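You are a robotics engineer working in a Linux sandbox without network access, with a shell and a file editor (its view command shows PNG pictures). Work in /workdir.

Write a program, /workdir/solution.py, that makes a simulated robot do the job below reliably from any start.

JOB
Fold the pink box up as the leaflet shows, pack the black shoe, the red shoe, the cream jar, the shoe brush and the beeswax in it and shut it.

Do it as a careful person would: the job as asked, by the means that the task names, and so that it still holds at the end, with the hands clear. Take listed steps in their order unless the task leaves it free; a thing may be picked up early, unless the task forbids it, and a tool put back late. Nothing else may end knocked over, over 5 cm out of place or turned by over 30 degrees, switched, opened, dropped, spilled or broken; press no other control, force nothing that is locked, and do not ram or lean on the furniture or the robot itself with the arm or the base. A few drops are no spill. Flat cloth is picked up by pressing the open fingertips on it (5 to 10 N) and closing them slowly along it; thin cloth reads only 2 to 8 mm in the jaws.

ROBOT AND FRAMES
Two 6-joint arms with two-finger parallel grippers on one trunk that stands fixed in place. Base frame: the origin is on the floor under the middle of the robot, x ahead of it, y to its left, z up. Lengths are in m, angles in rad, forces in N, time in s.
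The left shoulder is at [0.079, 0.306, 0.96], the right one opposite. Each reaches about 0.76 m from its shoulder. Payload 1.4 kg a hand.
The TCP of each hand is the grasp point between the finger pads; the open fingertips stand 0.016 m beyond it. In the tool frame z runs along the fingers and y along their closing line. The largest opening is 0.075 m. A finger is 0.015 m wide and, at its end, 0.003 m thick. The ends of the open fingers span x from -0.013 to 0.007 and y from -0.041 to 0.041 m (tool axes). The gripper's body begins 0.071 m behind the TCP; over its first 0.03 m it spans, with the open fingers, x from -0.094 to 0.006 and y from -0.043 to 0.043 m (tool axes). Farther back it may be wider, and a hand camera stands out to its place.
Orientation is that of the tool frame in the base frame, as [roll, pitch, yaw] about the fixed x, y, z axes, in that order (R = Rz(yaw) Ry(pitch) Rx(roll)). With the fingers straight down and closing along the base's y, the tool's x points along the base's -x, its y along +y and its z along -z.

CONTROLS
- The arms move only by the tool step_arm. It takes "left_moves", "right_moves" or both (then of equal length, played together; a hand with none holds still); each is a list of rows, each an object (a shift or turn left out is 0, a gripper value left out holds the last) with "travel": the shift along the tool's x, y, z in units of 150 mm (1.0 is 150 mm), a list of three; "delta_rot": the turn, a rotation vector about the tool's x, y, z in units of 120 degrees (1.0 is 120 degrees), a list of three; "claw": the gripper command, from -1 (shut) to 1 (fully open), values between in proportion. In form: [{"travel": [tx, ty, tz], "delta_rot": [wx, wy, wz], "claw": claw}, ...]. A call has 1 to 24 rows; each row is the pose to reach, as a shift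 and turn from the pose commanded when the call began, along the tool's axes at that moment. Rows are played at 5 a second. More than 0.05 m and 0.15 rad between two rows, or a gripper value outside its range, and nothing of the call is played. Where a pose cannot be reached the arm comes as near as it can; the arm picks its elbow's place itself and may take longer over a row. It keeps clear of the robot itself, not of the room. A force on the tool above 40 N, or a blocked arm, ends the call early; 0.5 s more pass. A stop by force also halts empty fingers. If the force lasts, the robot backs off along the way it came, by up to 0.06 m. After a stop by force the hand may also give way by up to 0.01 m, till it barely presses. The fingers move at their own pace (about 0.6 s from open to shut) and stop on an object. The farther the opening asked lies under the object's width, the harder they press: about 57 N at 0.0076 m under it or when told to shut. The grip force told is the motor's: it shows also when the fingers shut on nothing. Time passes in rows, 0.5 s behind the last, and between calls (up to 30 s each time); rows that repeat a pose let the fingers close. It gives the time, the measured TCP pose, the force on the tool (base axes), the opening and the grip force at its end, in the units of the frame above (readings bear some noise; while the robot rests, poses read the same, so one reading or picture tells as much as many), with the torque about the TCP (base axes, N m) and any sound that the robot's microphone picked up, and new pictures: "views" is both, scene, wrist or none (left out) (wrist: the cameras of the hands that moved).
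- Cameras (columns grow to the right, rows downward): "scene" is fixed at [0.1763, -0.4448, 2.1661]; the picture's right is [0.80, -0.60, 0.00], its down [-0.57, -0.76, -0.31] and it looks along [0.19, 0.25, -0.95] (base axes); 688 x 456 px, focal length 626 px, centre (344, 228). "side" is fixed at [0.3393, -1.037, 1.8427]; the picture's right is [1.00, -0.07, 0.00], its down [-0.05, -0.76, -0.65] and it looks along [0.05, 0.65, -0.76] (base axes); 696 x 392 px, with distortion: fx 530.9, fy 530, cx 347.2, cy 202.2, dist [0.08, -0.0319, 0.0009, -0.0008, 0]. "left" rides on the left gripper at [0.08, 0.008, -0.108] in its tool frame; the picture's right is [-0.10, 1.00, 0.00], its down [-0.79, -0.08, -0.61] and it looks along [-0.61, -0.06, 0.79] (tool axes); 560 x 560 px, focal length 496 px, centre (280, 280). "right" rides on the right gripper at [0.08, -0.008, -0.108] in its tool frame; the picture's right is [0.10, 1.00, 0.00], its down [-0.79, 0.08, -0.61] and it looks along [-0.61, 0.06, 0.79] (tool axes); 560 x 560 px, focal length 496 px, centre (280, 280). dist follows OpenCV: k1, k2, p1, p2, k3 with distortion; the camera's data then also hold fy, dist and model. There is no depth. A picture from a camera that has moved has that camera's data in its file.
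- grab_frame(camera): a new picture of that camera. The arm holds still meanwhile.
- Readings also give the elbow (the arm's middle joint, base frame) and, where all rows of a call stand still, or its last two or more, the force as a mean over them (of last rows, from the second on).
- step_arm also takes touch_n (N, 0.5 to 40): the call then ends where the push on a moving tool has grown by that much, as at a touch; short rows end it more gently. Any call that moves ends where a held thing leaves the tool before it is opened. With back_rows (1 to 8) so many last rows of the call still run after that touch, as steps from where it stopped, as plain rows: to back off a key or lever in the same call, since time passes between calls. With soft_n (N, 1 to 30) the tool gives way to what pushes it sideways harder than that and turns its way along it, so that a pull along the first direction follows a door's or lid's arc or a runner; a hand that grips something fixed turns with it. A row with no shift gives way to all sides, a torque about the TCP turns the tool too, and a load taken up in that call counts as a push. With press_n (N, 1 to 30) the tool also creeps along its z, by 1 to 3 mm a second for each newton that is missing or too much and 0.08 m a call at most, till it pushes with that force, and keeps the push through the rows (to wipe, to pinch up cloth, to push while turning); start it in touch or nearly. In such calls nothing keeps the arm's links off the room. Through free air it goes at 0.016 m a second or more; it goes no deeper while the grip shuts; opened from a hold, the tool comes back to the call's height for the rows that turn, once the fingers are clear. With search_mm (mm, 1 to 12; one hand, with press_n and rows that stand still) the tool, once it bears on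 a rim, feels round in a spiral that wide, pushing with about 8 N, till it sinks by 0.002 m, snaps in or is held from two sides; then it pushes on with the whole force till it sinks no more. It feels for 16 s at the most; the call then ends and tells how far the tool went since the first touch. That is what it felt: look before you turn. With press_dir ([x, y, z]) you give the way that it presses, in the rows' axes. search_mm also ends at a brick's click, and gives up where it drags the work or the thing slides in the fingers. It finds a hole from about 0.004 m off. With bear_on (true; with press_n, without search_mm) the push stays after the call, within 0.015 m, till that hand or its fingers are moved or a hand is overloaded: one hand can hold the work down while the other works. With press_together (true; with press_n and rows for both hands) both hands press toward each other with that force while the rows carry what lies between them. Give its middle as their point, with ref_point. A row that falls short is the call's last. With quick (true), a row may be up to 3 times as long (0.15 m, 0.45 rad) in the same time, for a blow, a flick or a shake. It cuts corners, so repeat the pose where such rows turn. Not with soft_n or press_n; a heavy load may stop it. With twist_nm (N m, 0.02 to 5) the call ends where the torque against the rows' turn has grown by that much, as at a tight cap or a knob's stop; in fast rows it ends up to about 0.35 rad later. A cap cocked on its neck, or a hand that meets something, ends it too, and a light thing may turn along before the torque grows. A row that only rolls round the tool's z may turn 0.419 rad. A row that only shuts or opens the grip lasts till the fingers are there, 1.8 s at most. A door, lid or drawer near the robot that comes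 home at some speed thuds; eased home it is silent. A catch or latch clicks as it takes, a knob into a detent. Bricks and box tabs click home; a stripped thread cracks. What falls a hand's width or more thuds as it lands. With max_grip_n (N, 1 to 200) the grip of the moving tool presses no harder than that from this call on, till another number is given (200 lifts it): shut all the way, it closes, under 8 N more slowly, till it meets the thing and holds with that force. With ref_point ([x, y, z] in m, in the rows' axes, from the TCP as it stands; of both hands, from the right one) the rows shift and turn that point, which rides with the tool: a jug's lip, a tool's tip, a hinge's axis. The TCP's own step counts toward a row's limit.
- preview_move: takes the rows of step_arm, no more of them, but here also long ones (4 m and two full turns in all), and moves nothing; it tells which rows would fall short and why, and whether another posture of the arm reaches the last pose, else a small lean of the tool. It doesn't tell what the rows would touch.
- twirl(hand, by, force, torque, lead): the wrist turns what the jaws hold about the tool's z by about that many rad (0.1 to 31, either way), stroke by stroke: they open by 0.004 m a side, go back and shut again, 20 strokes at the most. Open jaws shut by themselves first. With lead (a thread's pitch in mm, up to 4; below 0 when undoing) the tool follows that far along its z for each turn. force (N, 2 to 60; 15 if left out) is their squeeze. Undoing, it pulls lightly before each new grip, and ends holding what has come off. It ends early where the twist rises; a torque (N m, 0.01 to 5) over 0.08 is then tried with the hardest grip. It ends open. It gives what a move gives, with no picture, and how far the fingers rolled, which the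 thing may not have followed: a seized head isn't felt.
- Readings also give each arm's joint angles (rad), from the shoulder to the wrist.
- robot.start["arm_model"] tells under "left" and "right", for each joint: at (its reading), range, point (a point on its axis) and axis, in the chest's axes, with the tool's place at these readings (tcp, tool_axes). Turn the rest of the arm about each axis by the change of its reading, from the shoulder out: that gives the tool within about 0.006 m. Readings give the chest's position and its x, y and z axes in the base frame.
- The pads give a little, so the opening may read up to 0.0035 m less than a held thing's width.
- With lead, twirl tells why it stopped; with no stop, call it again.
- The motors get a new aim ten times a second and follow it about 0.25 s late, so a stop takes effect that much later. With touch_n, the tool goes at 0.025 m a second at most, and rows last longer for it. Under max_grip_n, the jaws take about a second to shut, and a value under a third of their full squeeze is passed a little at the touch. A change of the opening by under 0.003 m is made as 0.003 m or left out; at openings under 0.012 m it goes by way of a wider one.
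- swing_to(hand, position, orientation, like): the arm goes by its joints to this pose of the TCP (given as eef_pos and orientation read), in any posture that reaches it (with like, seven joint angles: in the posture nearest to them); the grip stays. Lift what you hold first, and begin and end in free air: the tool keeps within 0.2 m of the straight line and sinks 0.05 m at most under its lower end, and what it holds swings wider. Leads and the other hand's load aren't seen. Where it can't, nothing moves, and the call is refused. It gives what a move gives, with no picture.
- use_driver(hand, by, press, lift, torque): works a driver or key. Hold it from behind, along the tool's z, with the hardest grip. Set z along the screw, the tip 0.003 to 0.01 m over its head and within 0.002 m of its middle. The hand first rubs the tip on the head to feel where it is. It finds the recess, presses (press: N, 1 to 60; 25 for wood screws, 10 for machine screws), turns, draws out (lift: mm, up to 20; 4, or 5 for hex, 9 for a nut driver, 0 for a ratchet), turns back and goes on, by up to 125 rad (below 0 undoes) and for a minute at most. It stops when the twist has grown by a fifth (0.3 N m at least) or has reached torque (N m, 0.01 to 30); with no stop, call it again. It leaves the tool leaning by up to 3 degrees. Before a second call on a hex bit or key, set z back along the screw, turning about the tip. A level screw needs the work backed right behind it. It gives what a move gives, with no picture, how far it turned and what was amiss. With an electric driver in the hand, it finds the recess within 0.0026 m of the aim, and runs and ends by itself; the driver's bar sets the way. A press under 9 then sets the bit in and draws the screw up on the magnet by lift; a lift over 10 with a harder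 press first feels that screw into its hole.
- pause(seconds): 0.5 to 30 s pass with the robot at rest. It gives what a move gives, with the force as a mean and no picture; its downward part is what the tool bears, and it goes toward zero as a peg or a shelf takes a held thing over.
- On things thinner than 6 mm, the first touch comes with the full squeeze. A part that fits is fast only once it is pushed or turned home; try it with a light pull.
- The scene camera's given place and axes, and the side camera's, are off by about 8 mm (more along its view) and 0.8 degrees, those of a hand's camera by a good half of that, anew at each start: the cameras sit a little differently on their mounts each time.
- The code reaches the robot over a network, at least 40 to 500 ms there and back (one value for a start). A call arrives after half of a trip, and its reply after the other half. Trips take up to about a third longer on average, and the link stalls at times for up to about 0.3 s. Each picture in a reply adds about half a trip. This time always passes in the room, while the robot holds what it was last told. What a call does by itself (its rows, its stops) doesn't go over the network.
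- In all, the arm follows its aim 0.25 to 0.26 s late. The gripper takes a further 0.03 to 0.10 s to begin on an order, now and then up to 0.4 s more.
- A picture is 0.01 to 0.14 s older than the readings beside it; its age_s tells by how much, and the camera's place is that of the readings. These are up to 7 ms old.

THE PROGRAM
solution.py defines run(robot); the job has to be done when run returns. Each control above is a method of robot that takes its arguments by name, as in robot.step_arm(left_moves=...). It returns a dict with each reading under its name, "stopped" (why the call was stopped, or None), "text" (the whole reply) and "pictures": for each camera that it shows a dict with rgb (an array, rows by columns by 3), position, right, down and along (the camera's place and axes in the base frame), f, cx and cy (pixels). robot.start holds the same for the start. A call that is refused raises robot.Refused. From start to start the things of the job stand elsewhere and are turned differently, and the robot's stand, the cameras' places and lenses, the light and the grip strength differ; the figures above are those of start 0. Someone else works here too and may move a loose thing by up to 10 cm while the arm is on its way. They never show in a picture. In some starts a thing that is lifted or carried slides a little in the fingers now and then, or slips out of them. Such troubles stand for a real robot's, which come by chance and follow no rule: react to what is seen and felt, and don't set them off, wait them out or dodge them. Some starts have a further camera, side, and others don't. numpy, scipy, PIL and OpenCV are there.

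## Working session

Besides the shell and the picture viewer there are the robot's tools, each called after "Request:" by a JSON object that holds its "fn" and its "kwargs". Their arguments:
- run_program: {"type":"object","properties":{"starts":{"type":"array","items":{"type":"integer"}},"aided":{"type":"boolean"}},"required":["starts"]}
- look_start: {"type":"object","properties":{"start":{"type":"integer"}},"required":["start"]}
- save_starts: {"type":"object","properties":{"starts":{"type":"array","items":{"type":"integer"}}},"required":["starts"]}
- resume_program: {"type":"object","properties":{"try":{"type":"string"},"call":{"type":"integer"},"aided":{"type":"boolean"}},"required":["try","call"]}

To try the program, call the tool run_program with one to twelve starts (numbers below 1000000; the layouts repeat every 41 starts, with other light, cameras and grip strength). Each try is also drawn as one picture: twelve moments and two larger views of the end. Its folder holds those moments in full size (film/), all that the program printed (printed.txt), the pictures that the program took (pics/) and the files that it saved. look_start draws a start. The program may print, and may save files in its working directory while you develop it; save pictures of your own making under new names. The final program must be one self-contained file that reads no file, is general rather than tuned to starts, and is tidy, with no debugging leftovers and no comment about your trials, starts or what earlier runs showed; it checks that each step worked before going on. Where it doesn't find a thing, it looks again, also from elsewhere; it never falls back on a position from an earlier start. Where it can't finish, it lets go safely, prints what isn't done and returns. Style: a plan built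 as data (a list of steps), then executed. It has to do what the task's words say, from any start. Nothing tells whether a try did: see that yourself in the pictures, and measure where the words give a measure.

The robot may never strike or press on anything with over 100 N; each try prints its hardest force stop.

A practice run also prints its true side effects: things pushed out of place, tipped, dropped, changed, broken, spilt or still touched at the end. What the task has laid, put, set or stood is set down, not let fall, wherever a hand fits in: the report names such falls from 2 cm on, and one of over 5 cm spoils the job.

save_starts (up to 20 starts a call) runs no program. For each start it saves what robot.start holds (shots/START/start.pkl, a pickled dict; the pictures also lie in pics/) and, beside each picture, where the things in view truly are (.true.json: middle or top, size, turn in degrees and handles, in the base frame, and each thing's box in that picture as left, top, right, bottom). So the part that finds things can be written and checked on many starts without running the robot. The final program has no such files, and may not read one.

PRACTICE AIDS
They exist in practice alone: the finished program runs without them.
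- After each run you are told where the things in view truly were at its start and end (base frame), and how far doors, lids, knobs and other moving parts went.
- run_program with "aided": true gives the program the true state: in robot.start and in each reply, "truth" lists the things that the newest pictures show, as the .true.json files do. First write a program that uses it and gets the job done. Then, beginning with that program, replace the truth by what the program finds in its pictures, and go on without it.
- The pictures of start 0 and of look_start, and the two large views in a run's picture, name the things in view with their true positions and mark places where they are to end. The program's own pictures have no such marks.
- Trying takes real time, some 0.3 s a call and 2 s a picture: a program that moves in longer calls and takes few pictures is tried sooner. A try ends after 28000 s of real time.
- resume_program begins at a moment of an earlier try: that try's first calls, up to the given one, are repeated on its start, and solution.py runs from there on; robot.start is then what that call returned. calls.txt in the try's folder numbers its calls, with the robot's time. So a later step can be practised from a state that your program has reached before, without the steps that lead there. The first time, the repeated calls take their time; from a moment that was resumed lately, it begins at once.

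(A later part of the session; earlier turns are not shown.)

View /workdir/runs/119_start497/film.png

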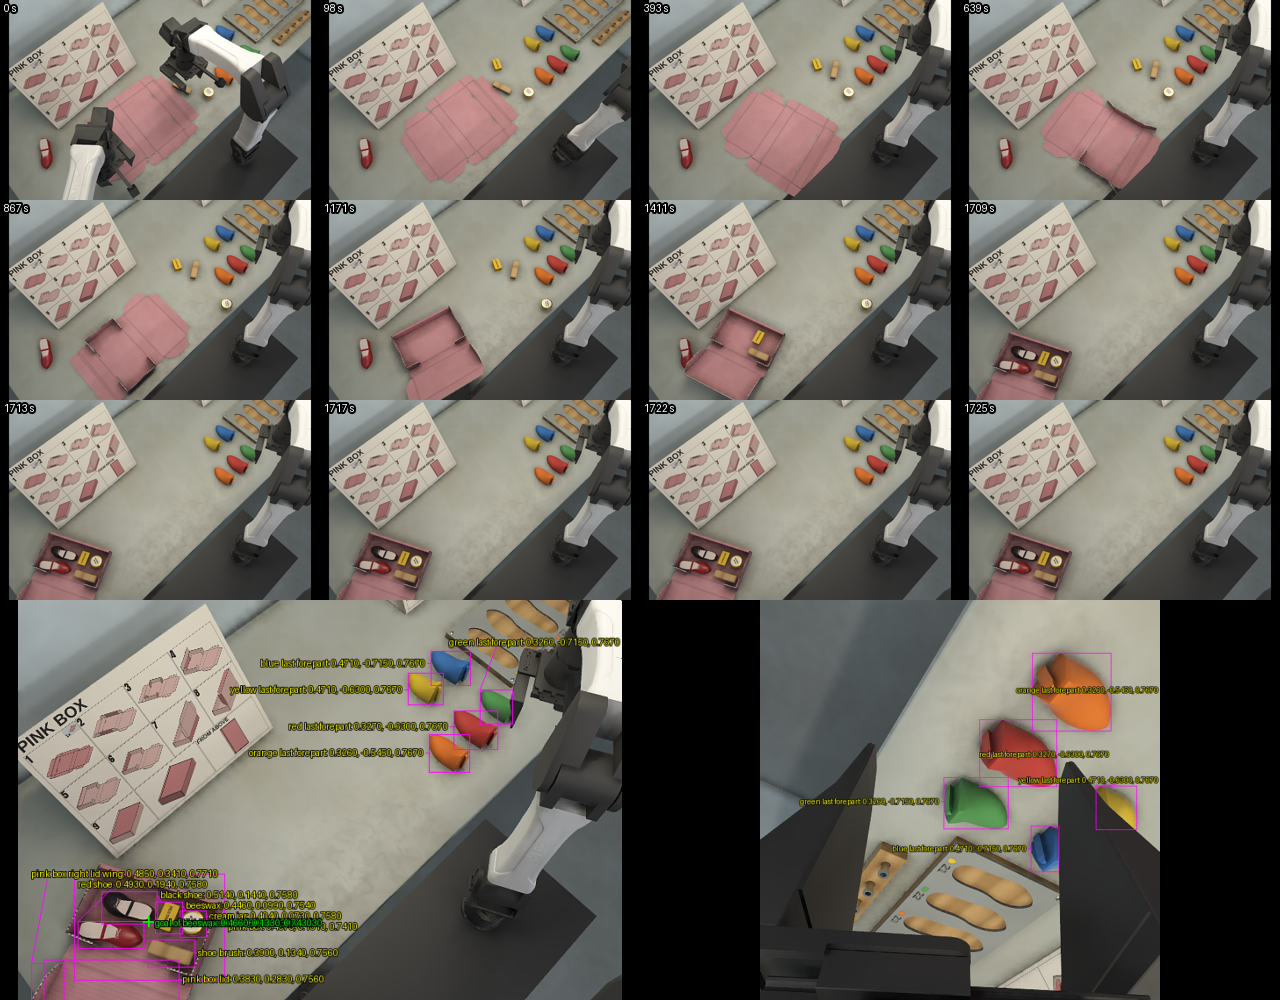

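View /workdir/runs/119_start529/film.png

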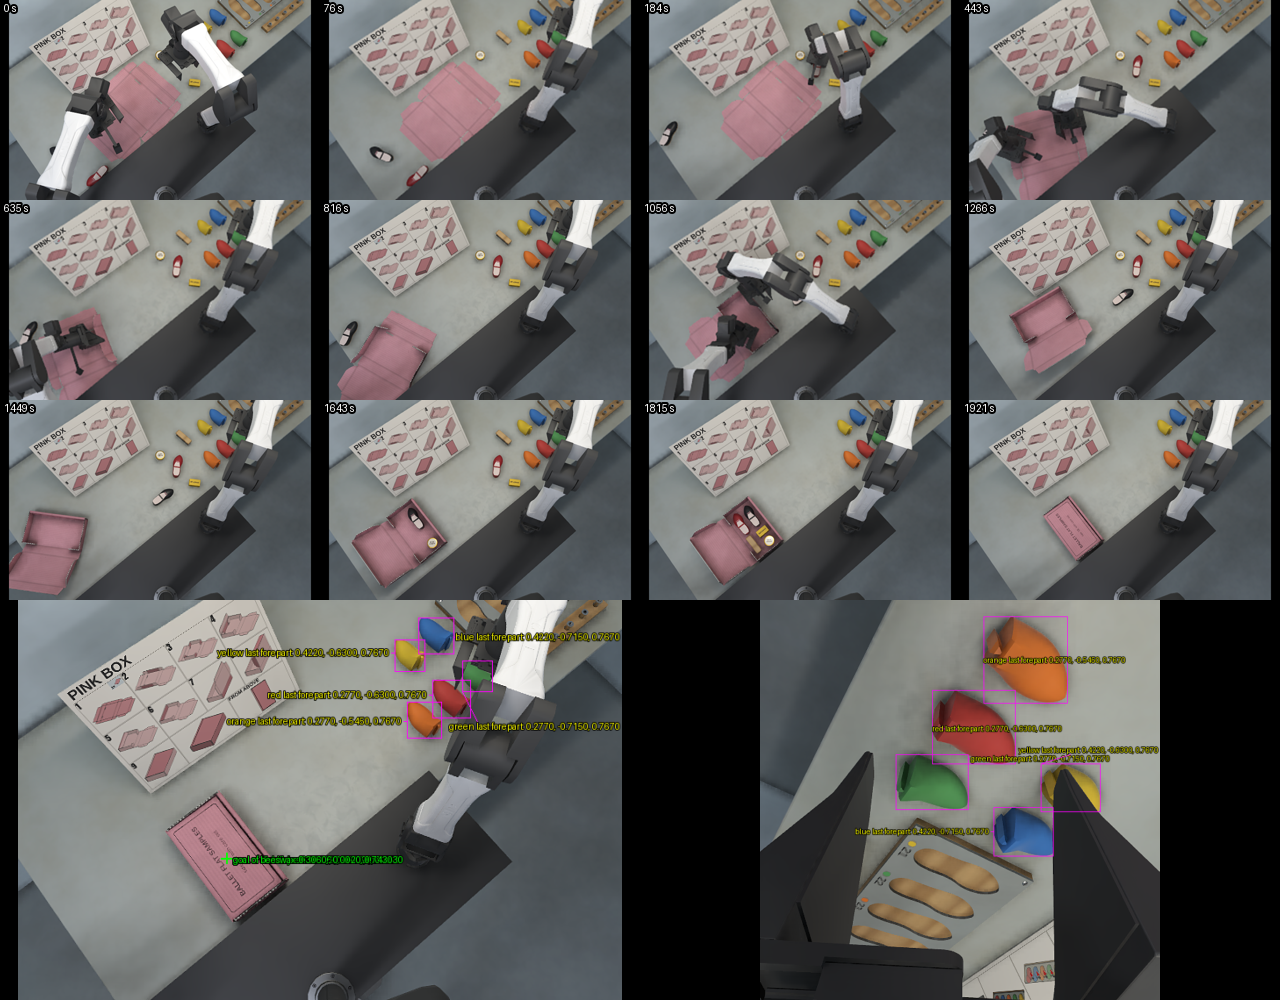

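```bash
cd /workdir; ls runs/119_start495/film | tail -5; python3 - <<'E'
from PIL import Image, ImageDraw
import glob
S=[495,496,497,498,499,500,501,502,503,509,524,529]
W=Image.new('RGB',(4*450,3*300))
for i,s in enumerate(S):
    im=Image.open(f'runs/119_start{s}/film.png').crop((18,600,622,1000)).resize((450,300))
    ImageDraw.Draw(im).text((4,4),str(s),fill=(255,255,255))
    W.paste(im,((i%4)*450,(i//4)*300))
W.save('ends119.png')
E
for s in 495 496 498 499 500 501 502 503 509 524 529; do echo "== $s"; cut -c1-130 runs/119_start$s/printed.txt; done
```

```text
07_1117s.png
08_1299s.png
09_1567s.png
10_1712s.png
11_1814s.png
== 495
Setback: the left side slipped off the finger
Setback: a move was stopped (stopped in row 1 (left hand): the arm was blocked; the commanded pose is now the measured one)
The box is folded, packed and shut.
== 496
Setback: the box is not where it was
Setback: the box is not where it was
Setback: the box is not where it was
Setback: the shoe brush is not where it was
The box is folded, packed and shut.
== 498
Setback: the left side is not between the jaws
Setback: the cream jar is not where it was
Setback: a move was stopped (stopped in row 5 (right hand): the held thing left the tool; the commanded pose is now the measured o
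The box is folded, packed and shut.
== 499
The box is folded, packed and shut.
== 500
Setback: a move was stopped (stopped in row 4 (right hand): the held thing left the tool; the commanded pose is now the measured o
Setback: the shoe brush is not where it was
Setback: the right side slipped off the finger
Setback: the front wall slipped off the finger
Setback: the front wall slipped off the finger
The box is folded, packed and shut.
== 501
Setback: the hands cannot move the box on
Setback: an arm cannot follow its way
Setback: the left front ear slipped from the jaws
Setback: the left front ear is not between the jaws
The box is folded, packed and shut.
== 502
Setback: the black shoe is not where it was
Setback: an arm cannot follow its way
The box is folded, packed and shut.
== 503
Setback: an arm cannot follow its way
Setback: an arm cannot follow its way
Setback: a move was stopped (stopped in row 8 (left hand): the force on the tool passed its limit at 40 N (the readings are from a
The box is folded, packed and shut.
== 509
Setback: an arm cannot follow its way
Setback: an arm cannot follow its way
Setback: the lid flap is not between the jaws
Setback: the box is not where it was
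Setback: the box is not where it was
The box is folded, packed and shut.
== 524
Setback: the left arm's calibration did not come out
The box is folded, packed and shut.
== 529
Setback: a move was stopped (stopped in row 2 (left hand): the force on the tool passed its limit at 40 N (the readings are from a
Setback: a move was stopped (stopped in row 16 (right hand): the arm was blocked (hand on something outside); the commanded pose i
Setback: a move was stopped (stopped in row 1 (right hand): the arm was blocked (hand on something outside); the commanded pose is
The box is folded, packed and shut.
```

View /workdir/ends119.png

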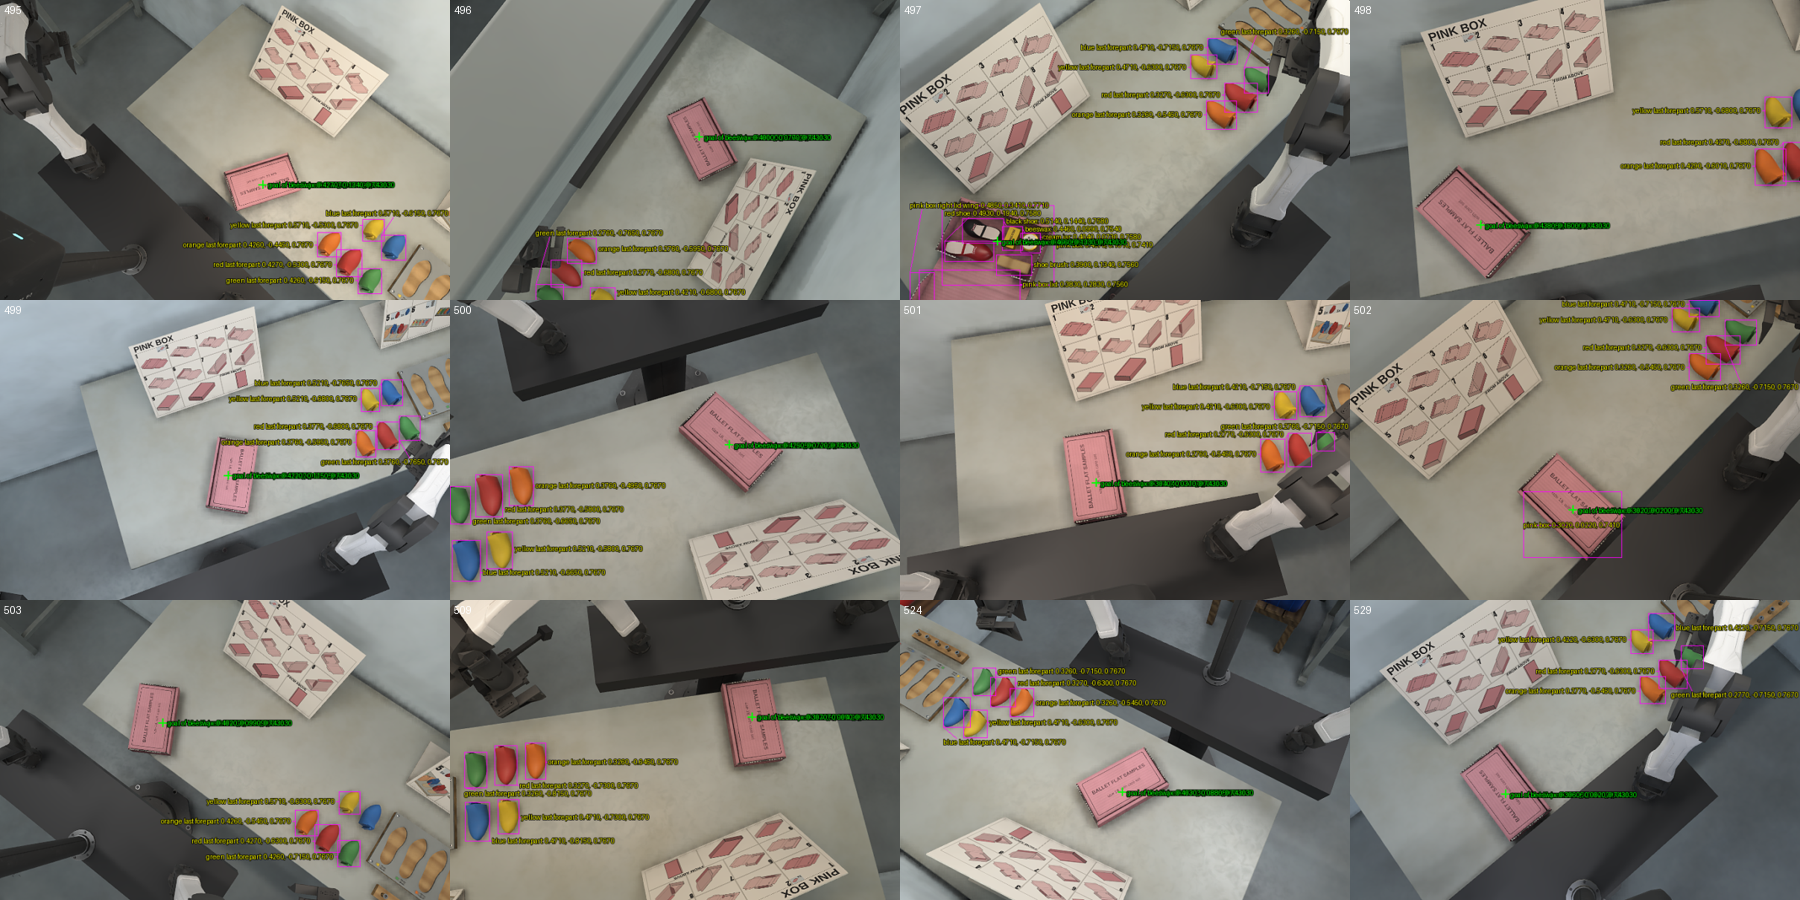

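```bash
cd /workdir; cat src/k_run.py; cat src/j_shut.py
```

```text
# ---------------------------------------------------------------- the plan

EASY, POOR, PATIENCE = 12.5, 4.0, 12        # scores of ways, and setbacks that one stage may have


class Fold:
    """A step that turns a crease, and maybe others along with it, to some angle at least. It may need another step first."""

    def __init__(self, name, ways, act, least, after=None, along=()):
        self.name, self.ways, self.act, self.least, self.after, self.creases = name, ways, act, least, after, (name, *along)

    def done(self, cell):
        return min(map(cell.world.angle, self.creases)) >= self.least

    def ready(self, cell):
        return self.after is None or self.after.done(cell)

    def planner(self, cell):
        return functools.partial(arrange, cell, self.ways(cell.world.angles(), self.name))

    def perform(self, cell, ways):
        make_room(cell, Space(cell, [], [pose for way in ways for pose in way.outline()]))
        self.act(cell, self.name, *ways)
        survey(cell)
        expect(self.done(cell), f"the {self.name} did not stay folded")


class Lift(Fold):
    """A fold that brings a flap within reach of the jaws. It is made again if they miss the flap, unless that stands high."""

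    def done(self, cell):
        return cell.world.angle(self.name) >= (62 if self.name in cell.missed else self.least)


class Crease(Fold):
    """A fold that keeps only if it has once been led far past its place."""

    def done(self, cell):
        return self.name in cell.creased and super().done(cell)


class Pack:
    """A step that puts a thing into the box. One that is hard to take waits for the others, or is brought nearer first."""

    def __init__(self, name):
        self.name = name

    def done(self, cell):
        return self.name in cell.packed

    def ready(self, cell):
        return self.name in cell.things

    def planner(self, cell):
        if not self.ready(cell):
            return lambda box, least: (least, [])
        drags = ways_out(cell, self.name)
        if drags:
            return lambda box, least: (EASY, drags)
        if hope_for(cell, self.name) < min(max(hope_for(cell, other) for other in cell.things), 14):
            return lambda box, least: (least, [])
        transfers = Transfers(cell, self.name, cell.obstacles(self.name))
        without_box = Transfers(cell, self.name, np.r_[cell.fixtures, cell.loose_points(self.name)])
        inside = np.r_[surface(cell.world.angles()), cell.contents()]
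        handy = transfers.easy or self.name in cell.put_aside
        nearer = functools.cache(lambda: ways_aside(cell, self.name, Space(cell, [])))

        def plan(box, least):
            goal, obstacles = slots(cell, self.name, box)[0], np.r_[cell.fixtures, apply(box, inside)]
            score, ways = transfers.best(goal, obstacles, least, 12)
            if without_box.hope > transfers.hope + 3:       # where it is now, the box is in the hand's way
                its_score, its_ways = without_box.best(goal, obstacles, score, 12)
                if its_ways and sweep(its_ways[0].arm, stack(its_ways[0].outline()), obstacles)[0].min() > 10:
                    return its_score, its_ways
            return (score, ways) if (score > EASY and not transfers.allowance) or handy or not nearer() else (EASY, nearer())

        return plan

    def perform(self, cell, ways):
        (draw_out if len(ways) == 1 else transfer)(cell, self.name, *ways)
        survey(cell)


class Calibrate:
    """A step that gives an arm its bearings, and with it the camera over the table."""

    def __init__(self, hand):
        self.hand = hand

    def done(self, cell):
        return cell.arms[self.hand].calibrated

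    def perform(self, cell):
        survey(cell, surroundings=True)
        calibrate(cell, self.hand)
        survey(cell, surroundings=True)


class Unhem:
    """A step that gets a thing out of an awkward place while the flat blank leaves room for that."""

    def __init__(self, name):
        self.name = name

    def done(self, cell):
        return not ways_out(cell, self.name)

    def perform(self, cell):
        unhem(cell, self.name)


def setbacks_at(cell, box):
    return sum((apart(box, other) < (35, 20)).all() for other in cell.setbacks)


def choose_station(cell, planners):
    """The pose of the box at which the open steps are easiest, allowing for what it takes to get it there."""
    here, points = cell.world.box(), surface(cell.world.angles(), lowest=0)[::2]
    things = [cKDTree(apply(pose, thing_points(name))) for name, pose in cell.things.items()]
    routes, best = Routes(cell), [-np.inf, None]

    def cost(box):
        way, overhang = apart(box, here), -cell.inside_table(apply(box, SLABS["base"])).min()
        in_the_way = sum(thing.query(apply(box, points), distance_upper_bound=30)[0].min() < 30 for thing in things)
        moving = 0.15 + way[0] / 1000 + way[1] / 300 + 0.1 * in_the_way
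        lid_away = max(box[0, 1], 0)
        return moving * (box is not here) + max(overhang, 0) / 300 + 0.5 * lid_away + 0.15 * setbacks_at(cell, box) ** 2

    def consider(boxes):
        for its_cost, box in sorted(zip(map(cost, boxes), boxes), key=lambda option: option[0]):
            worth, feasible = len(planners) - its_cost, False
            for step, planner in planners.items():
                if worth <= best[0]:
                    break
                score, ways = planner(box, POOR)
                worth -= 1 - min((score - POOR) / 12, 1) ** 2
                feasible |= bool(ways) and step.ready(cell)
            else:
                if feasible and worth > best[0] and (box is here or routes.to(box) is not None):
                    best[:] = worth, box

    def with_room(places):
        boxes = box_at(*places.T)
        return list(boxes[box_room(cell, boxes) > 15])

    consider([here] + with_room(grid(range(300, 501, 40), range(-120, 121, 60), range(-180, 180, 30))))
    if best[0] < 0.35:
        consider(with_room(grid(range(260, 521, 20), range(-240, 241, 40), range(-180, 180, 15))))
    for steps in ((20, 30, 15), (10, 15, 7.5)):
        if best[1] is not None and best[1] is not here:
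            consider(with_room(place_of(best[1]) + grid(*[(-each, 0, each) for each in steps])))
    expect(best[1] is not None, "there is no place for the box at which the arms can go on")
    print("== station", place_of(best[1]), "%.2f" % best[0])  #D
    return best[1]


def in_turn(cell, steps):
    steps[0].perform(cell)


def easiest_first(cell, steps):
    """Do one of a stage's open steps, after moving the box if none is easy where it is."""
    def best_here():
        options = [(*planner(cell.world.box(), 0.0), step) for step, planner in planners.items() if step.ready(cell)]
        return max(options, key=lambda option: min(option[0], EASY + 4), default=(0, [], None))

    planners, cell.station = {step: step.planner(cell) for step in steps}, cell.world.box()
    score, ways, step = best_here()
    if score < EASY or setbacks_at(cell, cell.station) > 1:
        cell.station = choose_station(cell, planners)
        bring_box(cell, cell.station)
        planners = {step: step.planner(cell) for step in steps}
        score, ways, step = best_here()
    expect(ways, "the arms cannot reach what is to be done")
    note(step, score, ways)  #D
    step.perform(cell, ways)


LIFTS = [Lift(f"{end} side", lift_side_ways, lift_side, 25) for end in ENDS]
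PLAN = [
    ("calibrate the arms", in_turn, [Calibrate(hand) for hand in HANDS]),
    ("bring the things within reach", in_turn, [Unhem(name) for name in THINGS]),
    ("fold up the sides", easiest_first, LIFTS + [Crease(lift.name, bend_side_ways, bend_side, 72, after=lift) for lift in LIFTS]),
    ("fold the four ears in", easiest_first,
     [Crease(f"{end} {which} ear", ear_ways, turn_flap, 70) for which in ("front", "back") for end in ENDS]),
    ("fold the front wall up, over and into its slots", easiest_first,
     [Fold("front wall", roll_ways, roll_front, 75, along=["inner wall"])]),
    ("raise the back wall with the lid", easiest_first, [Fold("back wall", raise_lid_ways, raise_lid, 20)]),
    ("fold the lid's wings in", easiest_first, [Crease(f"{end} wing", wing_ways, turn_flap, 75) for end in ENDS]),
    ("fold the lid's flap in", easiest_first, [Crease("lid flap", flap_ways, turn_flap, 45)]),
    ("pack the things", easiest_first, [Pack(name) for name in THINGS]),
    ("shut the lid", easiest_first, [Fold("lid", shut_ways, shut_lid, 80, along=["back wall"])]),
]


def finish(cell, advance, steps):
    """Work at a stage till all its steps are seen to be done, or patience runs out. Tells which."""
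    cell.setbacks, troubles = [], (Stuck, cell.robot.Refused)
    for _ in range(len(steps) + PATIENCE):
        if all(step.done(cell) for step in steps):
            break
        try:
            advance(cell, [step for step in steps if not step.done(cell)])
        except troubles as trouble:
            print("Setback:", trouble)
            cell.setbacks.append(cell.station)
            withdraw(cell)
            with contextlib.suppress(*troubles):
                survey(cell)
    return all(step.done(cell) for step in steps)


def run(robot):
    cell = Cell(robot)
    cell = begin(robot)  #D
    for index, (title, advance, steps) in enumerate(PLAN):
        if skip(cell, index, title): continue  #D
        if not finish(cell, advance, steps):
            withdraw(cell)
            print("Not done:", "; ".join(stage[0] for stage in PLAN[index:]))
            return
    print("The box is folded, packed and shut.")


# ---------------------------------------------------------------- shutting the lid

class Sweep(Way):
    """The fingers' slanted edges raise the lid and hook over its rim; then their tips press it down."""

    WALL, LID, TORQUE, GAP, HARDEST = 41.1, 128.1, 240.0, 50.0, 18.0
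    RAMP, HOOK = np.array([-24.0, 0, -8]), np.array([-45.0, 0, -31])

    def __init__(self, angles, phase):
        self.frame, self.rest, self.phase = crease_frame(angles, "back wall"), angles["back wall"] + angles["lid"], phase
        self.reach, self.misfelt = 54.0, 1.5

    def at(self, spot, x, z, lean, force):
        return Pose(self.frame @ shift(x, 0, z) @ ry(lean) @ rz(180) @ DOWN @ shift(*-spot), self.GAP,
                    self.frame[:3, :3] @ (force[0], 0, force[1]), spot)

    def behind(self, angle):
        """The lid and the back wall rise as one."""
        radius, spot = self.WALL + self.LID + 1, self.RAMP + (self.HOOK - self.RAMP) * np.clip((angle - 72) / 24, 0, 1)
        need = self.TORQUE / radius * np.clip((angle - self.rest) / 25, 0, 1)
        return self.at(spot, radius * cos(angle), radius * sin(angle), np.clip(95 - angle, 0, 45), (-need * sin(angle), need * cos(angle)))

    def hooked(self, slope):
        """Pushing down the lid keeps the box from sliding."""
        need, along = self.TORQUE / self.LID, np.interp(slope, (50, 75), (2, 5))
        force = along * cos(slope) - need * sin(slope), -along * sin(slope) - need * cos(slope)
        reach = self.LID + 1
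        return self.at(self.HOOK, -reach * cos(slope), self.WALL + reach * sin(slope), np.interp(slope, (38, 56), (-12, 0)), force)

    def on_lid(self, slope, lean=45, back=-0.3, down=4.5):
        slope += self.misfelt * min(slope / 8, 1)
        off = CARD / 2 + FINGER_END * abs(sin(lean - slope))
        x, z = off * sin(slope) - self.reach * cos(slope), self.WALL + self.reach * sin(slope) + off * cos(slope)
        return self.at(np.array([0, 0, TIP]), x, z, lean, (back, -down))

    def feel_lid(self, lean=45):
        """The lid's slope, and how far along it the fingertips stand. They sink in a little as they press."""
        x, _, z = apply(inverse(self.frame) @ self.arm.tool(), (0, 0, TIP)) - (0, 0, self.WALL)
        off = CARD / 2 + FINGER_END * abs(sin(lean - bearing(-x, z))) - 0.1 * length(self.arm.push())
        return bearing(-x, z) - bearing(np.hypot(x, z), off) - self.misfelt, np.hypot(x, z)

    def outline(self):
        start = self.behind(self.rest - 10).moved(shift(*12 * self.frame[:3, 0]))
        return [[Pose(shift(z=60) @ start.tool, self.GAP), start, self.behind(70), self.behind(98), self.hooked(78)],
                [self.hooked(56), self.hooked(36), self.on_lid(30, -12), self.on_lid(27, 15), self.on_lid(0, 0, 0, 13)],
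                [self.on_lid(25), self.on_lid(7, 45, -4.5, 12)]][self.phase]


class Shoehorn(Finger):
    """The back of a finger folds the lid's flap in by its edge, and guides that down behind the front wall."""

    STAGES = ((24, 2, 62, 0.5), (24, -5, 58, 2.6), (23, -11, 54, 3.5), (21, -16, 51, 3.9))      # the lid's slope, x, z, push
    DESCENT = ((17, -16, 43, 3.9), (13, -15, 38, 3.7), (9, -14, 38, 3.2))
    BACK, higher = 2.7, 0.0

    def tip(self, x, z, push=0.0):
        return self.at(x + self.BACK, z, 20, 60.0, (-push, 0), inner=True)

    def holds_flap(self):
        """Whether the finger is behind the front wall with the flap against it."""
        return -25 < self.place()[0] < -7.5 and self.push()[0] < -1.8

    def outline(self):
        return [self.tip(32, 95), self.tip(22, 57), self.tip(*self.STAGES[-1][1:]), self.tip(*self.DESCENT[1][1:])]


def shut_ways(angles, _):
    walls, frame = surface(angles, family("back wall") + FRONT), crease_frame(angles, "front wall")
    horns = [Shoehorn(frame, sense, pitch) for sense in (1, -1) for pitch in (-30, -20, -10, 0, 10, 20)]
    helps = (Ways(front_pinches(-100, -70, 70, 100), surface({**angles, "back wall": 90, "lid": 12}, FRONT)), None,
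             Ways(horns, surface({**angles, "back wall": 90, "lid": 77}, FRONT + ["lid", "lid flap"])))
    return [(Ways([Sweep(angles, phase)], walls), help) for phase, help in enumerate(helps)]


def lower_lid(cell, sweep, pinch):
    """Bring the lid up and over till its flap hangs just above the front wall."""
    arm, (top, start) = sweep.arm, sweep.outline()[:2]
    arm.move(top, top, top.toward(start, 0.5))
    arm.settle(1.5)
    arm.move(start, step=12)
    arm.move(*[sweep.behind(angle) for angle in np.linspace(sweep.rest - 6, 98, 18)], sweep.hooked(80), step=10)
    show("hooked", sweep)
    expect(arm.push()[2] < -1.8 and length(sweep.miss()) < 25, "the fingers did not hook over the lid's rim")
    cell.world.set_angle("back wall", 90, 1)
    cell.world.set_angle("lid", 12, 3)
    let_go(pinch)
    park(cell, pinch.arm.hand)
    arm.move(*[sweep.hooked(slope) for slope in (74, 68, 62, 56, 52, 48, 44, 40, 36)], step=6)
    show(36, sweep)
    arm.move(*[sweep.on_lid(*stage) for stage in ((33, -12), (32, -12), (31, 0), (30, 15), (29, 30), (28, 45))], step=6)
    show(29, sweep)
    cell.world.set_angle("lid", 62, 3)


def move_both(cell, sweep, horn, slope, x, z, push):
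    """Send the lid to a slope and the other hand to a place. The hand on the lid keeps the box from sliding."""
    down = sweep.press + 0.7 * push
    cell.move({sweep.arm: [sweep.on_lid(slope, 45, -0.3 - max(0.75 * push, 0.38 * down - 1), down)],
               horn.arm: [horn.tip(x, z, push)]}, step=4, turn=3)
    show(("A", slope, "%.1f %.1f" % (sweep.feel_lid()[0] - slope, down)), sweep); show("   B", horn)  #D


def lead_lid(cell, sweep, horn, slope, x, z, push, within=2.0):
    """The same, with the force that the lid turns out to take. While the other hand pushes, that is not eased."""
    for _ in range(5):
        move_both(cell, sweep, horn, slope, x, z, push)
        off, at_most = sweep.feel_lid()[0] - slope, sweep.press == sweep.HARDEST
        off = max(off, 0) if push else off
        sweep.press = np.clip(sweep.press + np.clip(0.45 * off, -3, 3), -2, sweep.HARDEST)
        if abs(off) < within or at_most:
            return


def feel_front(horn):
    """How far the front wall stands out from where it is thought to be."""
    horn.arm.move(horn.tip(28, 57), horn.tip(28, 32, 0.1), step=12)
    horn.arm.settle()
    for x in range(20, -11, -3):
        horn.arm.move(horn.tip(x, 32, 0.1), step=4)
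        show(("front", x), horn)
        if horn.push()[0] < -1.2:
            break
    return horn.place()[0] - horn.BACK - CARD / 2


def see_lid(cell, sweep, horn):
    """Let both hands follow the box, which may have slid, and learn by how much the lid's slope is misfelt."""
    world, before, view = cell.world, cell.world.box(), cell.look(horn.arm.hand)
    world.set_angle("lid", 180 - world.angle("back wall") - sweep.feel_lid()[0], 3)
    world.doubt_box(2, 0.7)
    trial = copy.deepcopy(world)
    seen = trial.see_box(view) > 0.7
    if not seen:
        trial = copy.deepcopy(world)
        trial.set_angle("back wall", 87, 2)
        trial.set_angle("lid", world.angle("lid") + 5, 6)
        trial.set_box(trial.box(trial.search_box(view, 32, 6, grain=4)), 6, 2)
        seen = trial.see_box(view, wider=(30, 20)) > 0.6
    if seen:
        world.state, world.covariance = trial.state, trial.covariance
    else:
        world.set_box(before @ shift(y=-feel_front(horn)), 3, 1)
    for way in (sweep, horn):
        way.follow(before, world.box())
    if seen:
        slope = 180 - world.angle("back wall") - world.angle("lid")
        sweep.misfelt = np.clip(sweep.misfelt + sweep.feel_lid()[0] - slope, -1, 5)


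def take_flap_down(cell, sweep, horn):
    """Tells whether the flap's edge has gone below the rim. Where it sticks high on the finger, that is slipped up under it."""
    for slips in range(3):
        if slips:
            move_both(cell, sweep, horn, 13, -16, horn.place()[1] + 15, 3.7)
        for stage in horn.DESCENT:
            if not horn.holds_flap():
                return sweep.feel_lid()[0] < 12
            lead_lid(cell, sweep, horn, *stage, within=3.5)
        if sweep.feel_lid()[0] < 14.5:
            break
    return sweep.feel_lid()[0] < 16.5


def steer_flap_in(cell, sweep, horn):
    """One hand presses the lid down while the other holds its flap in. Tells whether that has gone inside."""
    stages = np.add(horn.STAGES, (0, 0, horn.higher, 0))
    sweep.reach, sweep.press = sweep.feel_lid()[1], 3.5
    lead_lid(cell, sweep, horn, 24, 22, stages[0, 2], 0, within=1.5)
    horn.arm.settle()
    for stage in stages:
        lead_lid(cell, sweep, horn, *stage)
    folded = horn.place()[0] < -9.5         # too near its crease, the flap does not give
    horn.higher += 4 if folded else -6
    if folded and take_flap_down(cell, sweep, horn):
        x, z = horn.place()
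        horn.arm.move(horn.tip(x - horn.BACK, z, 1.5), horn.tip(x + 2, max(z, 52)), horn.tip(32, 75), step=5)
        show(("out", True), sweep)
        return True
    sweep.press = 3.5
    for stage in stages[::-1]:
        move_both(cell, sweep, horn, *stage)
    horn.arm.move(horn.tip(32, 75), step=5)
    show(("out", False), sweep)
    return False


def press_home(sweep):
    """Press the lid right down. Tells whether it has got there, which it does not with its flap outside."""
    sweep.arm.move(sweep.on_lid(4, 20, 0, 12), sweep.on_lid(0, 0, 0, 13), sweep.on_lid(0, 0, 0, 13), step=4)
    show("home", sweep)
    if sweep.miss()[2] > 0:
        return False
    sweep.arm.cell.call("pause", seconds=5)
    sweep.arm.move(sweep.on_lid(0, 0, 0, 0.1), sweep.on_lid(16, 0, 0, 0.1), step=3)
    show("eased", sweep)
    return True


def tuck_flap(cell, sweep, horn):
    """The lid would spring open if it were let go, so it stays under the fingers till its flap is in and holds it."""
    for _ in range(5):
        with contextlib.suppress(Stuck, cell.robot.Refused):
            travel(horn.arm, horn.outline()[0])
            see_lid(cell, sweep, horn)
            print("  lid felt", sweep.feel_lid(), "mis %.1f" % sweep.misfelt, believed(cell.world), truebox())  #D
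            if steer_flap_in(cell, sweep, horn):
                park(cell, horn.arm.hand)
                if press_home(sweep):
                    break
        sweep.arm.astray = horn.arm.astray = 0.0
        sweep.arm.move(sweep.on_lid(26, 45, -2, 3), step=4)
    sweep.arm.move(Pose(shift(z=50) @ sweep.arm.goal.tool), step=8)


def shut_lid(cell, _, sweep, pinch, *later):
    world, before, horn = cell.world, cell.world.box(), later[-1]
    take_places(cell, sweep, pinch)
    horn.follow(before, world.box())
    try:
        lower_lid(cell, sweep, pinch)
        tuck_flap(cell, sweep, horn)
        for crease, angle in (("back wall", 88), ("lid", 93), ("lid flap", 86)):
            world.set_angle(crease, angle, 1.5)
        park(cell)
        view = cell.look("scene")
        find_box(world, view)
        print("  lid covers %.2f" % world.card_share(view, "lid"))  #D
        expect(world.card_share(view, "lid") > 0.95, "the lid has come open again")
    except (Stuck, cell.robot.Refused):
        world.set_angle("back wall", 50, 12)
        world.set_angle("lid", 0.6 * world.angle("lid"), 20)
        raise
```

```bash
cd /workdir; ls runs/119_start497/pics | tail -40; tail -60 runs/119_start497/calls.txt | cut -c1-160; ls src
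```

```text
896_left.json
896_left.png
912_scene.json
912_scene.png
915_right.json
915_right.png
922_scene.json
922_scene.png
926_left.json
926_left.png
931_left.json
931_left.png
941_left.json
941_left.png
947_left.json
947_left.png
950_scene.json
950_scene.png
953_right.json
953_right.png
962_scene.json
962_scene.png
968_right.json
968_right.png
974_left.json
974_left.png
976_right.json
976_right.png
994_scene.json
994_scene.png
995_scene.json
995_scene.png
996_scene.json
996_scene.png
997_scene.json
997_scene.png
998_scene.json
998_scene.png
999_scene.json
999_scene.png
898 1629.9 s grab_frame
899 1632.5 s swing_to
900 1633.6 s step_arm
901 1633.8 s grab_frame
902 1638.8 s swing_to
903 1640.0 s pause
904 1640.3 s grab_frame
905 1642.2 s step_arm
906 1648.5 s step_arm
907 1650.6 s step_arm
908 1654.9 s step_arm
909 1655.8 s step_arm
910 1658.5 s step_arm
911 1660.6 s swing_to
912 1661.9 s step_arm
913 1662.1 s grab_frame
914 1663.8 s swing_to
915 1664.7 s step_arm
916 1666.8 s swing_to
917 1668.0 s pause
918 1669.2 s pause
919 1669.4 s grab_frame
920 1670.7 s step_arm
921 1671.6 s step_arm
922 1672.5 s step_arm
923 1675.3 s step_arm
924 1676.5 s pause
925 1676.8 s grab_frame
926 1678.1 s pause
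927 1678.3 s grab_frame
928 1680.0 s step_arm
929 1681.3 s step_arm
930 1686.9 s step_arm
931 1689.6 s step_arm
932 1690.5 s step_arm
933 1692.0 s step_arm
934 1693.6 s step_arm
935 1694.9 s step_arm
936 1696.2 s step_arm
937 1697.7 s step_arm
938 1699.2 s step_arm
939 1700.6 s step_arm
940 1701.9 s step_arm
941 1703.2 s step_arm
942 1704.5 s step_arm
943 1706.4 s swing_to
944 1708.5 s swing_to
945 1708.7 s grab_frame
946 1710.0 s grab_frame
947 1711.3 s grab_frame
948 1712.6 s grab_frame
949 1713.9 s grab_frame
950 1715.3 s grab_frame
951 1716.7 s grab_frame
952 1718.1 s grab_frame
953 1719.5 s grab_frame
954 1720.8 s grab_frame
955 1722.3 s grab_frame
956 1723.8 s grab_frame
957 1725.3 s grab_frame
a_geom.py
b_box.py
c_arm.py
d_see.py
d_things.py
e_start.py
f_plan.py
g_fold.py
h_pack.py
i_move.py
j_shut.py
k_run.py
```

```bash
cd /workdir; ls runs/119_start497/pics | grep png | sort -n | tail -24; python3 - <<'E'
from PIL import Image, ImageDraw
import glob,os
P=sorted(glob.glob('runs/119_start497/pics/*.png'),key=lambda p:int(os.path.basename(p).split('_')[0]))
P=[p for p in P if int(os.path.basename(p).split('_')[0])>=941][:12]
W=Image.new('RGB',(4*460,3*400))
for i,p in enumerate(P):
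    im=Image.open(p); im.thumbnail((460,400))
    ImageDraw.Draw(im).text((4,4),os.path.basename(p),fill=(255,255,0))
    W.paste(im,((i%4)*460,(i//4)*400))
W.save('look497.png')
E
grep -n "def box_room" -A22 src/*.py; grep -n "class Routes" -A110 src/i_move.py; grep -n "def survey" -A50 src/*.py; grep -n "def find_box" -A40 src/*.py
```

```text
922_scene.png
926_left.png
931_left.png
941_left.png
947_left.png
950_scene.png
953_right.png
962_scene.png
968_right.png
974_left.png
976_right.png
994_scene.png
995_scene.png
996_scene.png
997_scene.png
998_scene.png
999_scene.png
1000_scene.png
1001_scene.png
1002_scene.png
1003_scene.png
1004_scene.png
1005_scene.png
1006_scene.png
src/i_move.py:10:def box_room(cell, boxes):
src/i_move.py-11-    """The room that the box has at some poses: to the fixtures, to the robot, and before it tips off the table."""
src/i_move.py-12-    points = apply(boxes, surface(cell.world.angles(), lowest=0)[::2])
src/i_move.py-13-    rooms = [cKDTree(cell.fixtures).query(points, distance_upper_bound=40)[0] - 5, distance_to(BEAM, points),
src/i_move.py-14-             length(points[..., :2]) - COLUMN, cell.inside_table(apply(boxes, [(0, 0, 0), (0, 55, 0)])) - 30]
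src/i_move.py-15-    return np.min([room.min(-1) for room in rooms], 0)
src/i_move.py-16-
src/i_move.py-17-
src/i_move.py-18-class Routes:
src/i_move.py-19-    """The ways on which the box has room to go from where it is: straight, or by a spot on which it is turned."""
src/i_move.py-20-
src/i_move.py-21-    def __init__(self, cell):
src/i_move.py-22-        self.cell, self.start, self.spans = cell, place_of(cell.world.box()), {}
src/i_move.py-23-        self.least = min(10, box_room(cell, cell.world.box()) - 2)
src/i_move.py-24-
src/i_move.py-25-    def clear(self, boxes):
src/i_move.py-26-        return box_room(self.cell, boxes) >= self.least
src/i_move.py-27-
src/i_move.py-28-    def span(self, spot):
src/i_move.py-29-        """The least and the greatest turn that the box can make on a spot."""
src/i_move.py-30-        if spot not in self.spans:
src/i_move.py-31-            self.spans[spot] = 1, -1
src/i_move.py-32-            if self.clear(glide([self.start, (*spot, self.start[2])])).all():
18:class Routes:
19-    """The ways on which the box has room to go from where it is: straight, or by a spot on which it is turned."""
20-
21-    def __init__(self, cell):
22-        self.cell, self.start, self.spans = cell, place_of(cell.world.box()), {}
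23-        self.least = min(10, box_room(cell, cell.world.box()) - 2)
24-
25-    def clear(self, boxes):
26-        return box_room(self.cell, boxes) >= self.least
27-
28-    def span(self, spot):
29-        """The least and the greatest turn that the box can make on a spot."""
30-        if spot not in self.spans:
31-            self.spans[spot] = 1, -1
32-            if self.clear(glide([self.start, (*spot, self.start[2])])).all():
33-                clear = self.clear(box_at(*spot, self.start[2] + np.arange(0, 361, 6)))
34-                self.spans[spot] = 6 - 6 * np.cumprod(clear[::-1]).sum(), 6 * np.cumprod(clear).sum() - 6
35-        return self.spans[spot]
36-
37-    def to(self, goal):
38-        """The box's poses on the shortest way to a goal, if there is one."""
39-        start, goal, options = self.start, place_of(goal), []
40-        turn = wrap(goal[2] - start[2])
41-        for turn in (turn, turn - np.copysign(360, turn)):
42-            options += [(turn, None)] + [(turn, spot) for spot in itertools.product(range(250, 501, 25), range(-240, 241, 40))]
43-
44-        def stops(turn, spot):
45-            return np.array([start] + ([(*spot, start[2]), (*spot, start[2] + turn)] if spot else []) + [(*goal[:2], start[2] + turn)])
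46-
47-        for turn, spot in sorted(options, key=lambda option: length(np.diff(stops(*option), axis=0) * (1, 1, 4)).sum()):
48-            if spot is None or self.span(spot)[0] <= turn <= self.span(spot)[1]:
49-                if self.clear(glide(stops(turn, spot)[-2:])).all():
50-                    return glide(stops(turn, spot))
51-
52-
53-class Press:
54-    """Shut fingertips that press on a spot of the flat blank and take it along."""
55-
56-    FORCE, DRAG = 9.0, 0.4
57-    SPOTS = [(panel.format(end), (sign * x, y)) for sign, end in zip((-1, 1), ENDS) for panel, x, y in (
58-        ("inner wall", 100, -140), ("front wall", 105, -91), ("{} front ear", 142, -94), ("{} back ear", 142, 88),
59-        ("back wall", 105, 88), ("{} wing", 133, 175), ("lid", 95, 130), ("lid", 95, 215), ("lid flap", 85, 252))]
60-
61-    def __init__(self, arm, spot, lean):
62-        self.arm, self.spot, self.lean = arm, np.array([*spot, CARD]), lean
63-
64-    def at(self, box, height=0.0, way=None):
65-        """Over the spot, or pressing on it and dragging it some way."""
66-        point, end = apply(box, self.spot) + (0, 0, height), np.array([-FINGER_END * np.sign(self.lean), 0, TIP])
67-        force = (0, 0, 0) if way is None else self.FORCE * (self.DRAG * unit(way) - (0, 0, 1))
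68-        return Pose(shift(*point) @ upright(self.arm.hand, point, self.lean) @ shift(*-end), 0.0, force, end)
69-
70-    def along(self, boxes):
71-        return [self.at(box, 0, way) for box, way in zip(boxes, np.gradient(apply(boxes, self.spot), axis=0))]
72-
73-
74-def best_slide(cell, boxes):
75-    """The two presses that can take the blank farthest through a row of poses, and how many poses that is."""
76-    angles, options = cell.world.angles(), {}
77-    flat = [spot for panel, spot in Press.SPOTS if apply(unfold(np.eye(4), angles)[panel], (*spot, 0))[2] < 1.5]
78-    for hand, arm in cell.arms.items():
79-        presses = [Press(arm, spot, lean) for spot in flat for lean in (0, 15, 30)]
80-        poses = stack([stack([press.at(boxes[0], 60), *press.along(boxes)]) for press in presses])
81-        room, filled = sweep(arm, poses, cell.fixtures)
82-        room[:, 1:] = np.minimum(room[:, 1:], hand_clearance(inverse(boxes) @ poses.tool[:, 1:], poses.gap[:, 1:], surface(angles)))
83-        options[hand] = list(zip(presses, np.minimum.accumulate(room, 1), filled))
84-    pairs = []
85-    for (this, this_room, these), (that, that_room, those) in itertools.product(*options.values()):
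86-        span, room = length(this.spot - that.spot), np.minimum(this_room, that_room)
87-        if span > 150 and room[2] > 5:
88-            cost = max(300 - span, 0) / 15 + (this.lean + that.lean) / 10
89-            pairs.append(((room > 5).sum() - 1, min(room[room > 5][-1], 12) - cost, [this, that], these, those))
90-    best = (1, 0, None)
91-    for count, score, presses, these, those in sorted(pairs, key=lambda pair: pair[:2], reverse=True):
92-        if count > best[0]:
93-            clear = np.minimum.accumulate(between(these, those)) > 12
94-            best = max(best, (min(count, clear.sum() - 1), score, presses), key=lambda option: option[:2])
95-    return best[0], best[2]
96-
97-
98-def slide(cell, presses, boxes):
99-    def move(poses, **options):
100-        cell.move({press.arm: poses(press) for press in presses}, **options)
101-
102-    park(cell)
103-    for press in presses:
104-        travel(press.arm, press.at(boxes[0], 60))
105-    check_box(cell, HANDS)
106-    move(lambda press: [press.at(boxes[0], 8)], step=20)
107-    move(lambda press: [press.at(boxes[0]), press.at(boxes[0], 0, np.zeros(3)), press.along(boxes)[0]], step=6)
108-    move(lambda press: press.along(boxes)[1:], step=11)
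109-    cell.world.set_box(boxes[-1], 8, 3)
110-    move(lambda press: [press.at(boxes[-1], 0, np.zeros(3)), press.at(boxes[-1]),
111-                        Pose(raised(press.arm, press.at(boxes[-1]).tool, 60))], step=12)
112-
113-
114-def best_pinch(cell, boxes, ways):
115-    best = (1, -np.inf, None)
116-    for arm in cell.arms.values():
117-        rooms = dict(zip(ways.ways, ways.room))
118-        for count, box in enumerate(boxes, 1):
119-            rooms = {way: min(room, rooms[way]) for way, room, _ in ways.open_to(arm, box, cell.fixtures) if way in rooms and room > 5}
120-            if not rooms:
121-                break
122-            way = max(rooms, key=lambda way: rooms[way] - way.cost)
123-            best = max(best, (count, rooms[way] - way.cost, way.given(arm, boxes[0])), key=lambda option: option[:2])
124-    return best[0], best[2]
125-
126-
127-def best_carry(cell, boxes):
128-    """How far through a row of poses a pinch can take the box, and that pinch. The latched front wall is the best handle."""
src/e_start.py:189:def survey(cell, surroundings=False):
src/e_start.py-190-    """With the hands parked, see where the box and the loose things are, and if wanted all else."""
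src/e_start.py-191-    world = cell.world
src/e_start.py-192-    park(cell)
src/e_start.py-193-    view = cell.look("scene")
src/e_start.py-194-    find_box(world, view)
src/e_start.py-195-    if surroundings:
src/e_start.py-196-        cell.near_edge, cell.left_edge = see_table(view, world)
src/e_start.py-197-        leaflet, match = see_leaflet(view, world)
src/e_start.py-198-        expect(match > 0.6, "the leaflet cannot be made out")
src/e_start.py-199-        cell.fixtures = apply(leaflet, LEAFLET)
src/e_start.py-200-    missing = [name for name in THINGS if name not in cell.packed and not find_thing(cell, view, name)]
src/e_start.py-201-    unknown = [name for name in missing if name not in cell.things]
src/e_start.py-202-    if unknown:
src/e_start.py-203-        park(cell, back=1)
src/e_start.py-204-        wider = cell.look("scene")
src/e_start.py-205-        unknown = [name for name in unknown if not find_thing(cell, wider, name)]
src/e_start.py-206-    if unknown and all(arm.calibrated for arm in cell.arms.values()):
src/e_start.py-207-        look_round(cell, unknown)
src/e_start.py-208-    if surroundings:
src/e_start.py-209-        cell.fixtures = np.r_[cell.fixtures, see_bystanders(view, world, cell.obstacles())]
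src/e_start.py-210-    take_stock(cell)
src/e_start.py-211-    print("  survey", world.state[:3], believed(world), "|", truebox(), hinges(), "missing", missing, thing_errors(cell))  #D
src/e_start.py-212-
src/e_start.py-213-
src/e_start.py-214-def calibration_views(cell, hand, count):
src/e_start.py-215-    """Poses as unlike each other as can be from which the hand's camera sees the blank's rim."""
src/e_start.py-216-    arm, box, random = cell.arms[hand], cell.world.box(), np.random.default_rng(len(cell.setbacks))
src/e_start.py-217-    corners = apply(box, [(x, y, 0) for x in (-135, 135) for y in (-125, 110, 230)])
src/e_start.py-218-    poses = stack([Pose(aimed(upright(hand, target, *random.uniform((-10, -35, -100), (35, 35, 100))), target,
src/e_start.py-219-                              random.uniform(250, 330)), OPEN) for target in random.choice(corners, 1500)])
src/e_start.py-220-    x, y, z = poses.point().T
src/e_start.py-221-    poses = poses[(x > 250) & (x < 500) & (y * SIDE[hand] > -130) & (np.minimum(z, apply(poses.tool, EYE)[:, 2]) > TABLE + 100)]
src/e_start.py-222-    poses = poses[sweep(arm, poses, cell.fixtures, spare=-30)[0] > 15]
src/e_start.py-223-    joints = arm.plan(poses)[0] * (2, 2, 2, 1.5, 1.5, 0.7)
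src/e_start.py-224-    chosen = [np.linalg.norm(joints - joints.mean(0), axis=1).argmin()]
src/e_start.py-225-    while len(chosen) < count:
src/e_start.py-226-        chosen.append(np.linalg.norm(joints[:, None] - joints[chosen], axis=2).min(1).argmax())
src/e_start.py-227-    return [poses[i] for i in chosen]
src/e_start.py-228-
src/e_start.py-229-
src/e_start.py-230-def calibrate(cell, hand, wanted=7):
src/e_start.py-231-    """Learn where an arm's fingers truly are from pictures of them and of the flat blank, which must lie still."""
src/e_start.py-232-    arm, world = cell.arms[hand], cell.world
src/e_start.py-233-    before, fingers, matched = copy.deepcopy(world), False, 0
src/e_start.py-234-    for pose in calibration_views(cell, hand, 2 * wanted):
src/e_start.py-235-        try:
src/e_start.py-236-            travel(arm, pose)
src/e_start.py-237-        except cell.robot.Refused:
src/e_start.py-238-            continue
src/e_start.py-239-        view = cell.look(hand)
src/e_start.py:127:def find_box(world, view):
src/e_start.py-128-    """Bring the box's place up to date from a picture of the whole table, also if it has been moved."""
src/e_start.py-129-    best = 0.0, None
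src/e_start.py-130-    for about, reach, turn, grain, enough in ((0, 0, 0, 0, 0.8), (0, 40, 16, 6, 0.6), (0, 140, 56, 10, 0.6), (0, 260, 90, 16, 0.7),
src/e_start.py-131-                                              (180, 260, 90, 16, 0.45), (0, 260, 180, 10, 0.45)):
src/e_start.py-132-        state = world.state.copy()
src/e_start.py-133-        state[world.BOX] += 0, 0, about
src/e_start.py-134-        for _ in range(2 if reach and world.loose_creases() else 1):
src/e_start.py-135-            if reach:
src/e_start.py-136-                state = world.search_box(view, 16, 6, world.search_box(view, reach, turn, state, grain), grain=4)
src/e_start.py-137-            trial = copy.deepcopy(world)
src/e_start.py-138-            trial.set_box(world.box(state), *((20, 8) if reach else (4, 1.5)))
src/e_start.py-139-            trial.search_angles(view)
src/e_start.py-140-            state = trial.state
src/e_start.py-141-        best = max(best, (trial.see_box(view, least=0.45), trial), key=lambda fit: fit[0])
src/e_start.py-142-        if best[0] > enough:
src/e_start.py-143-            world.state, world.covariance = best[1].state, best[1].covariance
src/e_start.py-144-            return
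src/e_start.py-145-    raise Stuck("the box cannot be made out")
src/e_start.py-146-
src/e_start.py-147-
src/e_start.py-148-def peek(arm, target, like=None, distance=260):
src/e_start.py-149-    """A picture of a spot, taken as steeply as can be and from a pose that is like another one."""
src/e_start.py-150-    choices = grid((-10, 5, 20, 35), [0], range(-120, 121, 20))
src/e_start.py-151-    poses = stack([Pose(aimed(upright(arm.hand, target, *choice), target, distance), OPEN) for choice in choices])
src/e_start.py-152-    eyes = apply(poses.tool, EYE)
src/e_start.py-153-    room = sweep(arm, poses, arm.cell.obstacles(), spare=-10)[0] * (steepness(eyes, target) > 42)
src/e_start.py-154-    expect(room.max() > 5, f"the {arm.hand} hand cannot get a view")
src/e_start.py-155-    costs = length(solve(arm.hand, poses.tool) - solve(arm.hand, arm.goal.tool if like is None else like)) + choices[:, 0] / 25
src/e_start.py-156-    costs += np.where(in_sight(arm.cell, eyes, target), 0, 3) + np.where(past_beam(eyes, np.asarray(target)) > 8, 0, 6)
src/e_start.py-157-    travel(arm, poses[np.where(room > 5, costs, np.inf).argmin()])
src/e_start.py-158-    return arm.cell.look(arm.hand)
src/e_start.py-159-
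src/e_start.py-160-
src/e_start.py-161-def find_thing(cell, view, name):
src/e_start.py-162-    """Look for a thing where it was, and then all over the table."""
src/e_start.py-163-    tiles = grid(np.arange(cell.near_edge + 90, 800, 180), np.arange(cell.left_edge - 90, -720, -180))
src/e_start.py-164-    last = [([cell.things[name][:2, 3]], 20)] if name in cell.things else []
src/e_start.py-165-    for centres, reach in last + [(tiles, 94)]:
src/e_start.py-166-        score, pose = see_thing(view, cell.world, name, centres, reach, name in cell.handled)
src/e_start.py-167-        if score > SURE[name] and cell.inside_table(pose[:2, 3]) > -5 and room_to(cell.fixtures[:, :2], pose[None, :2, 3]) > 10:
```

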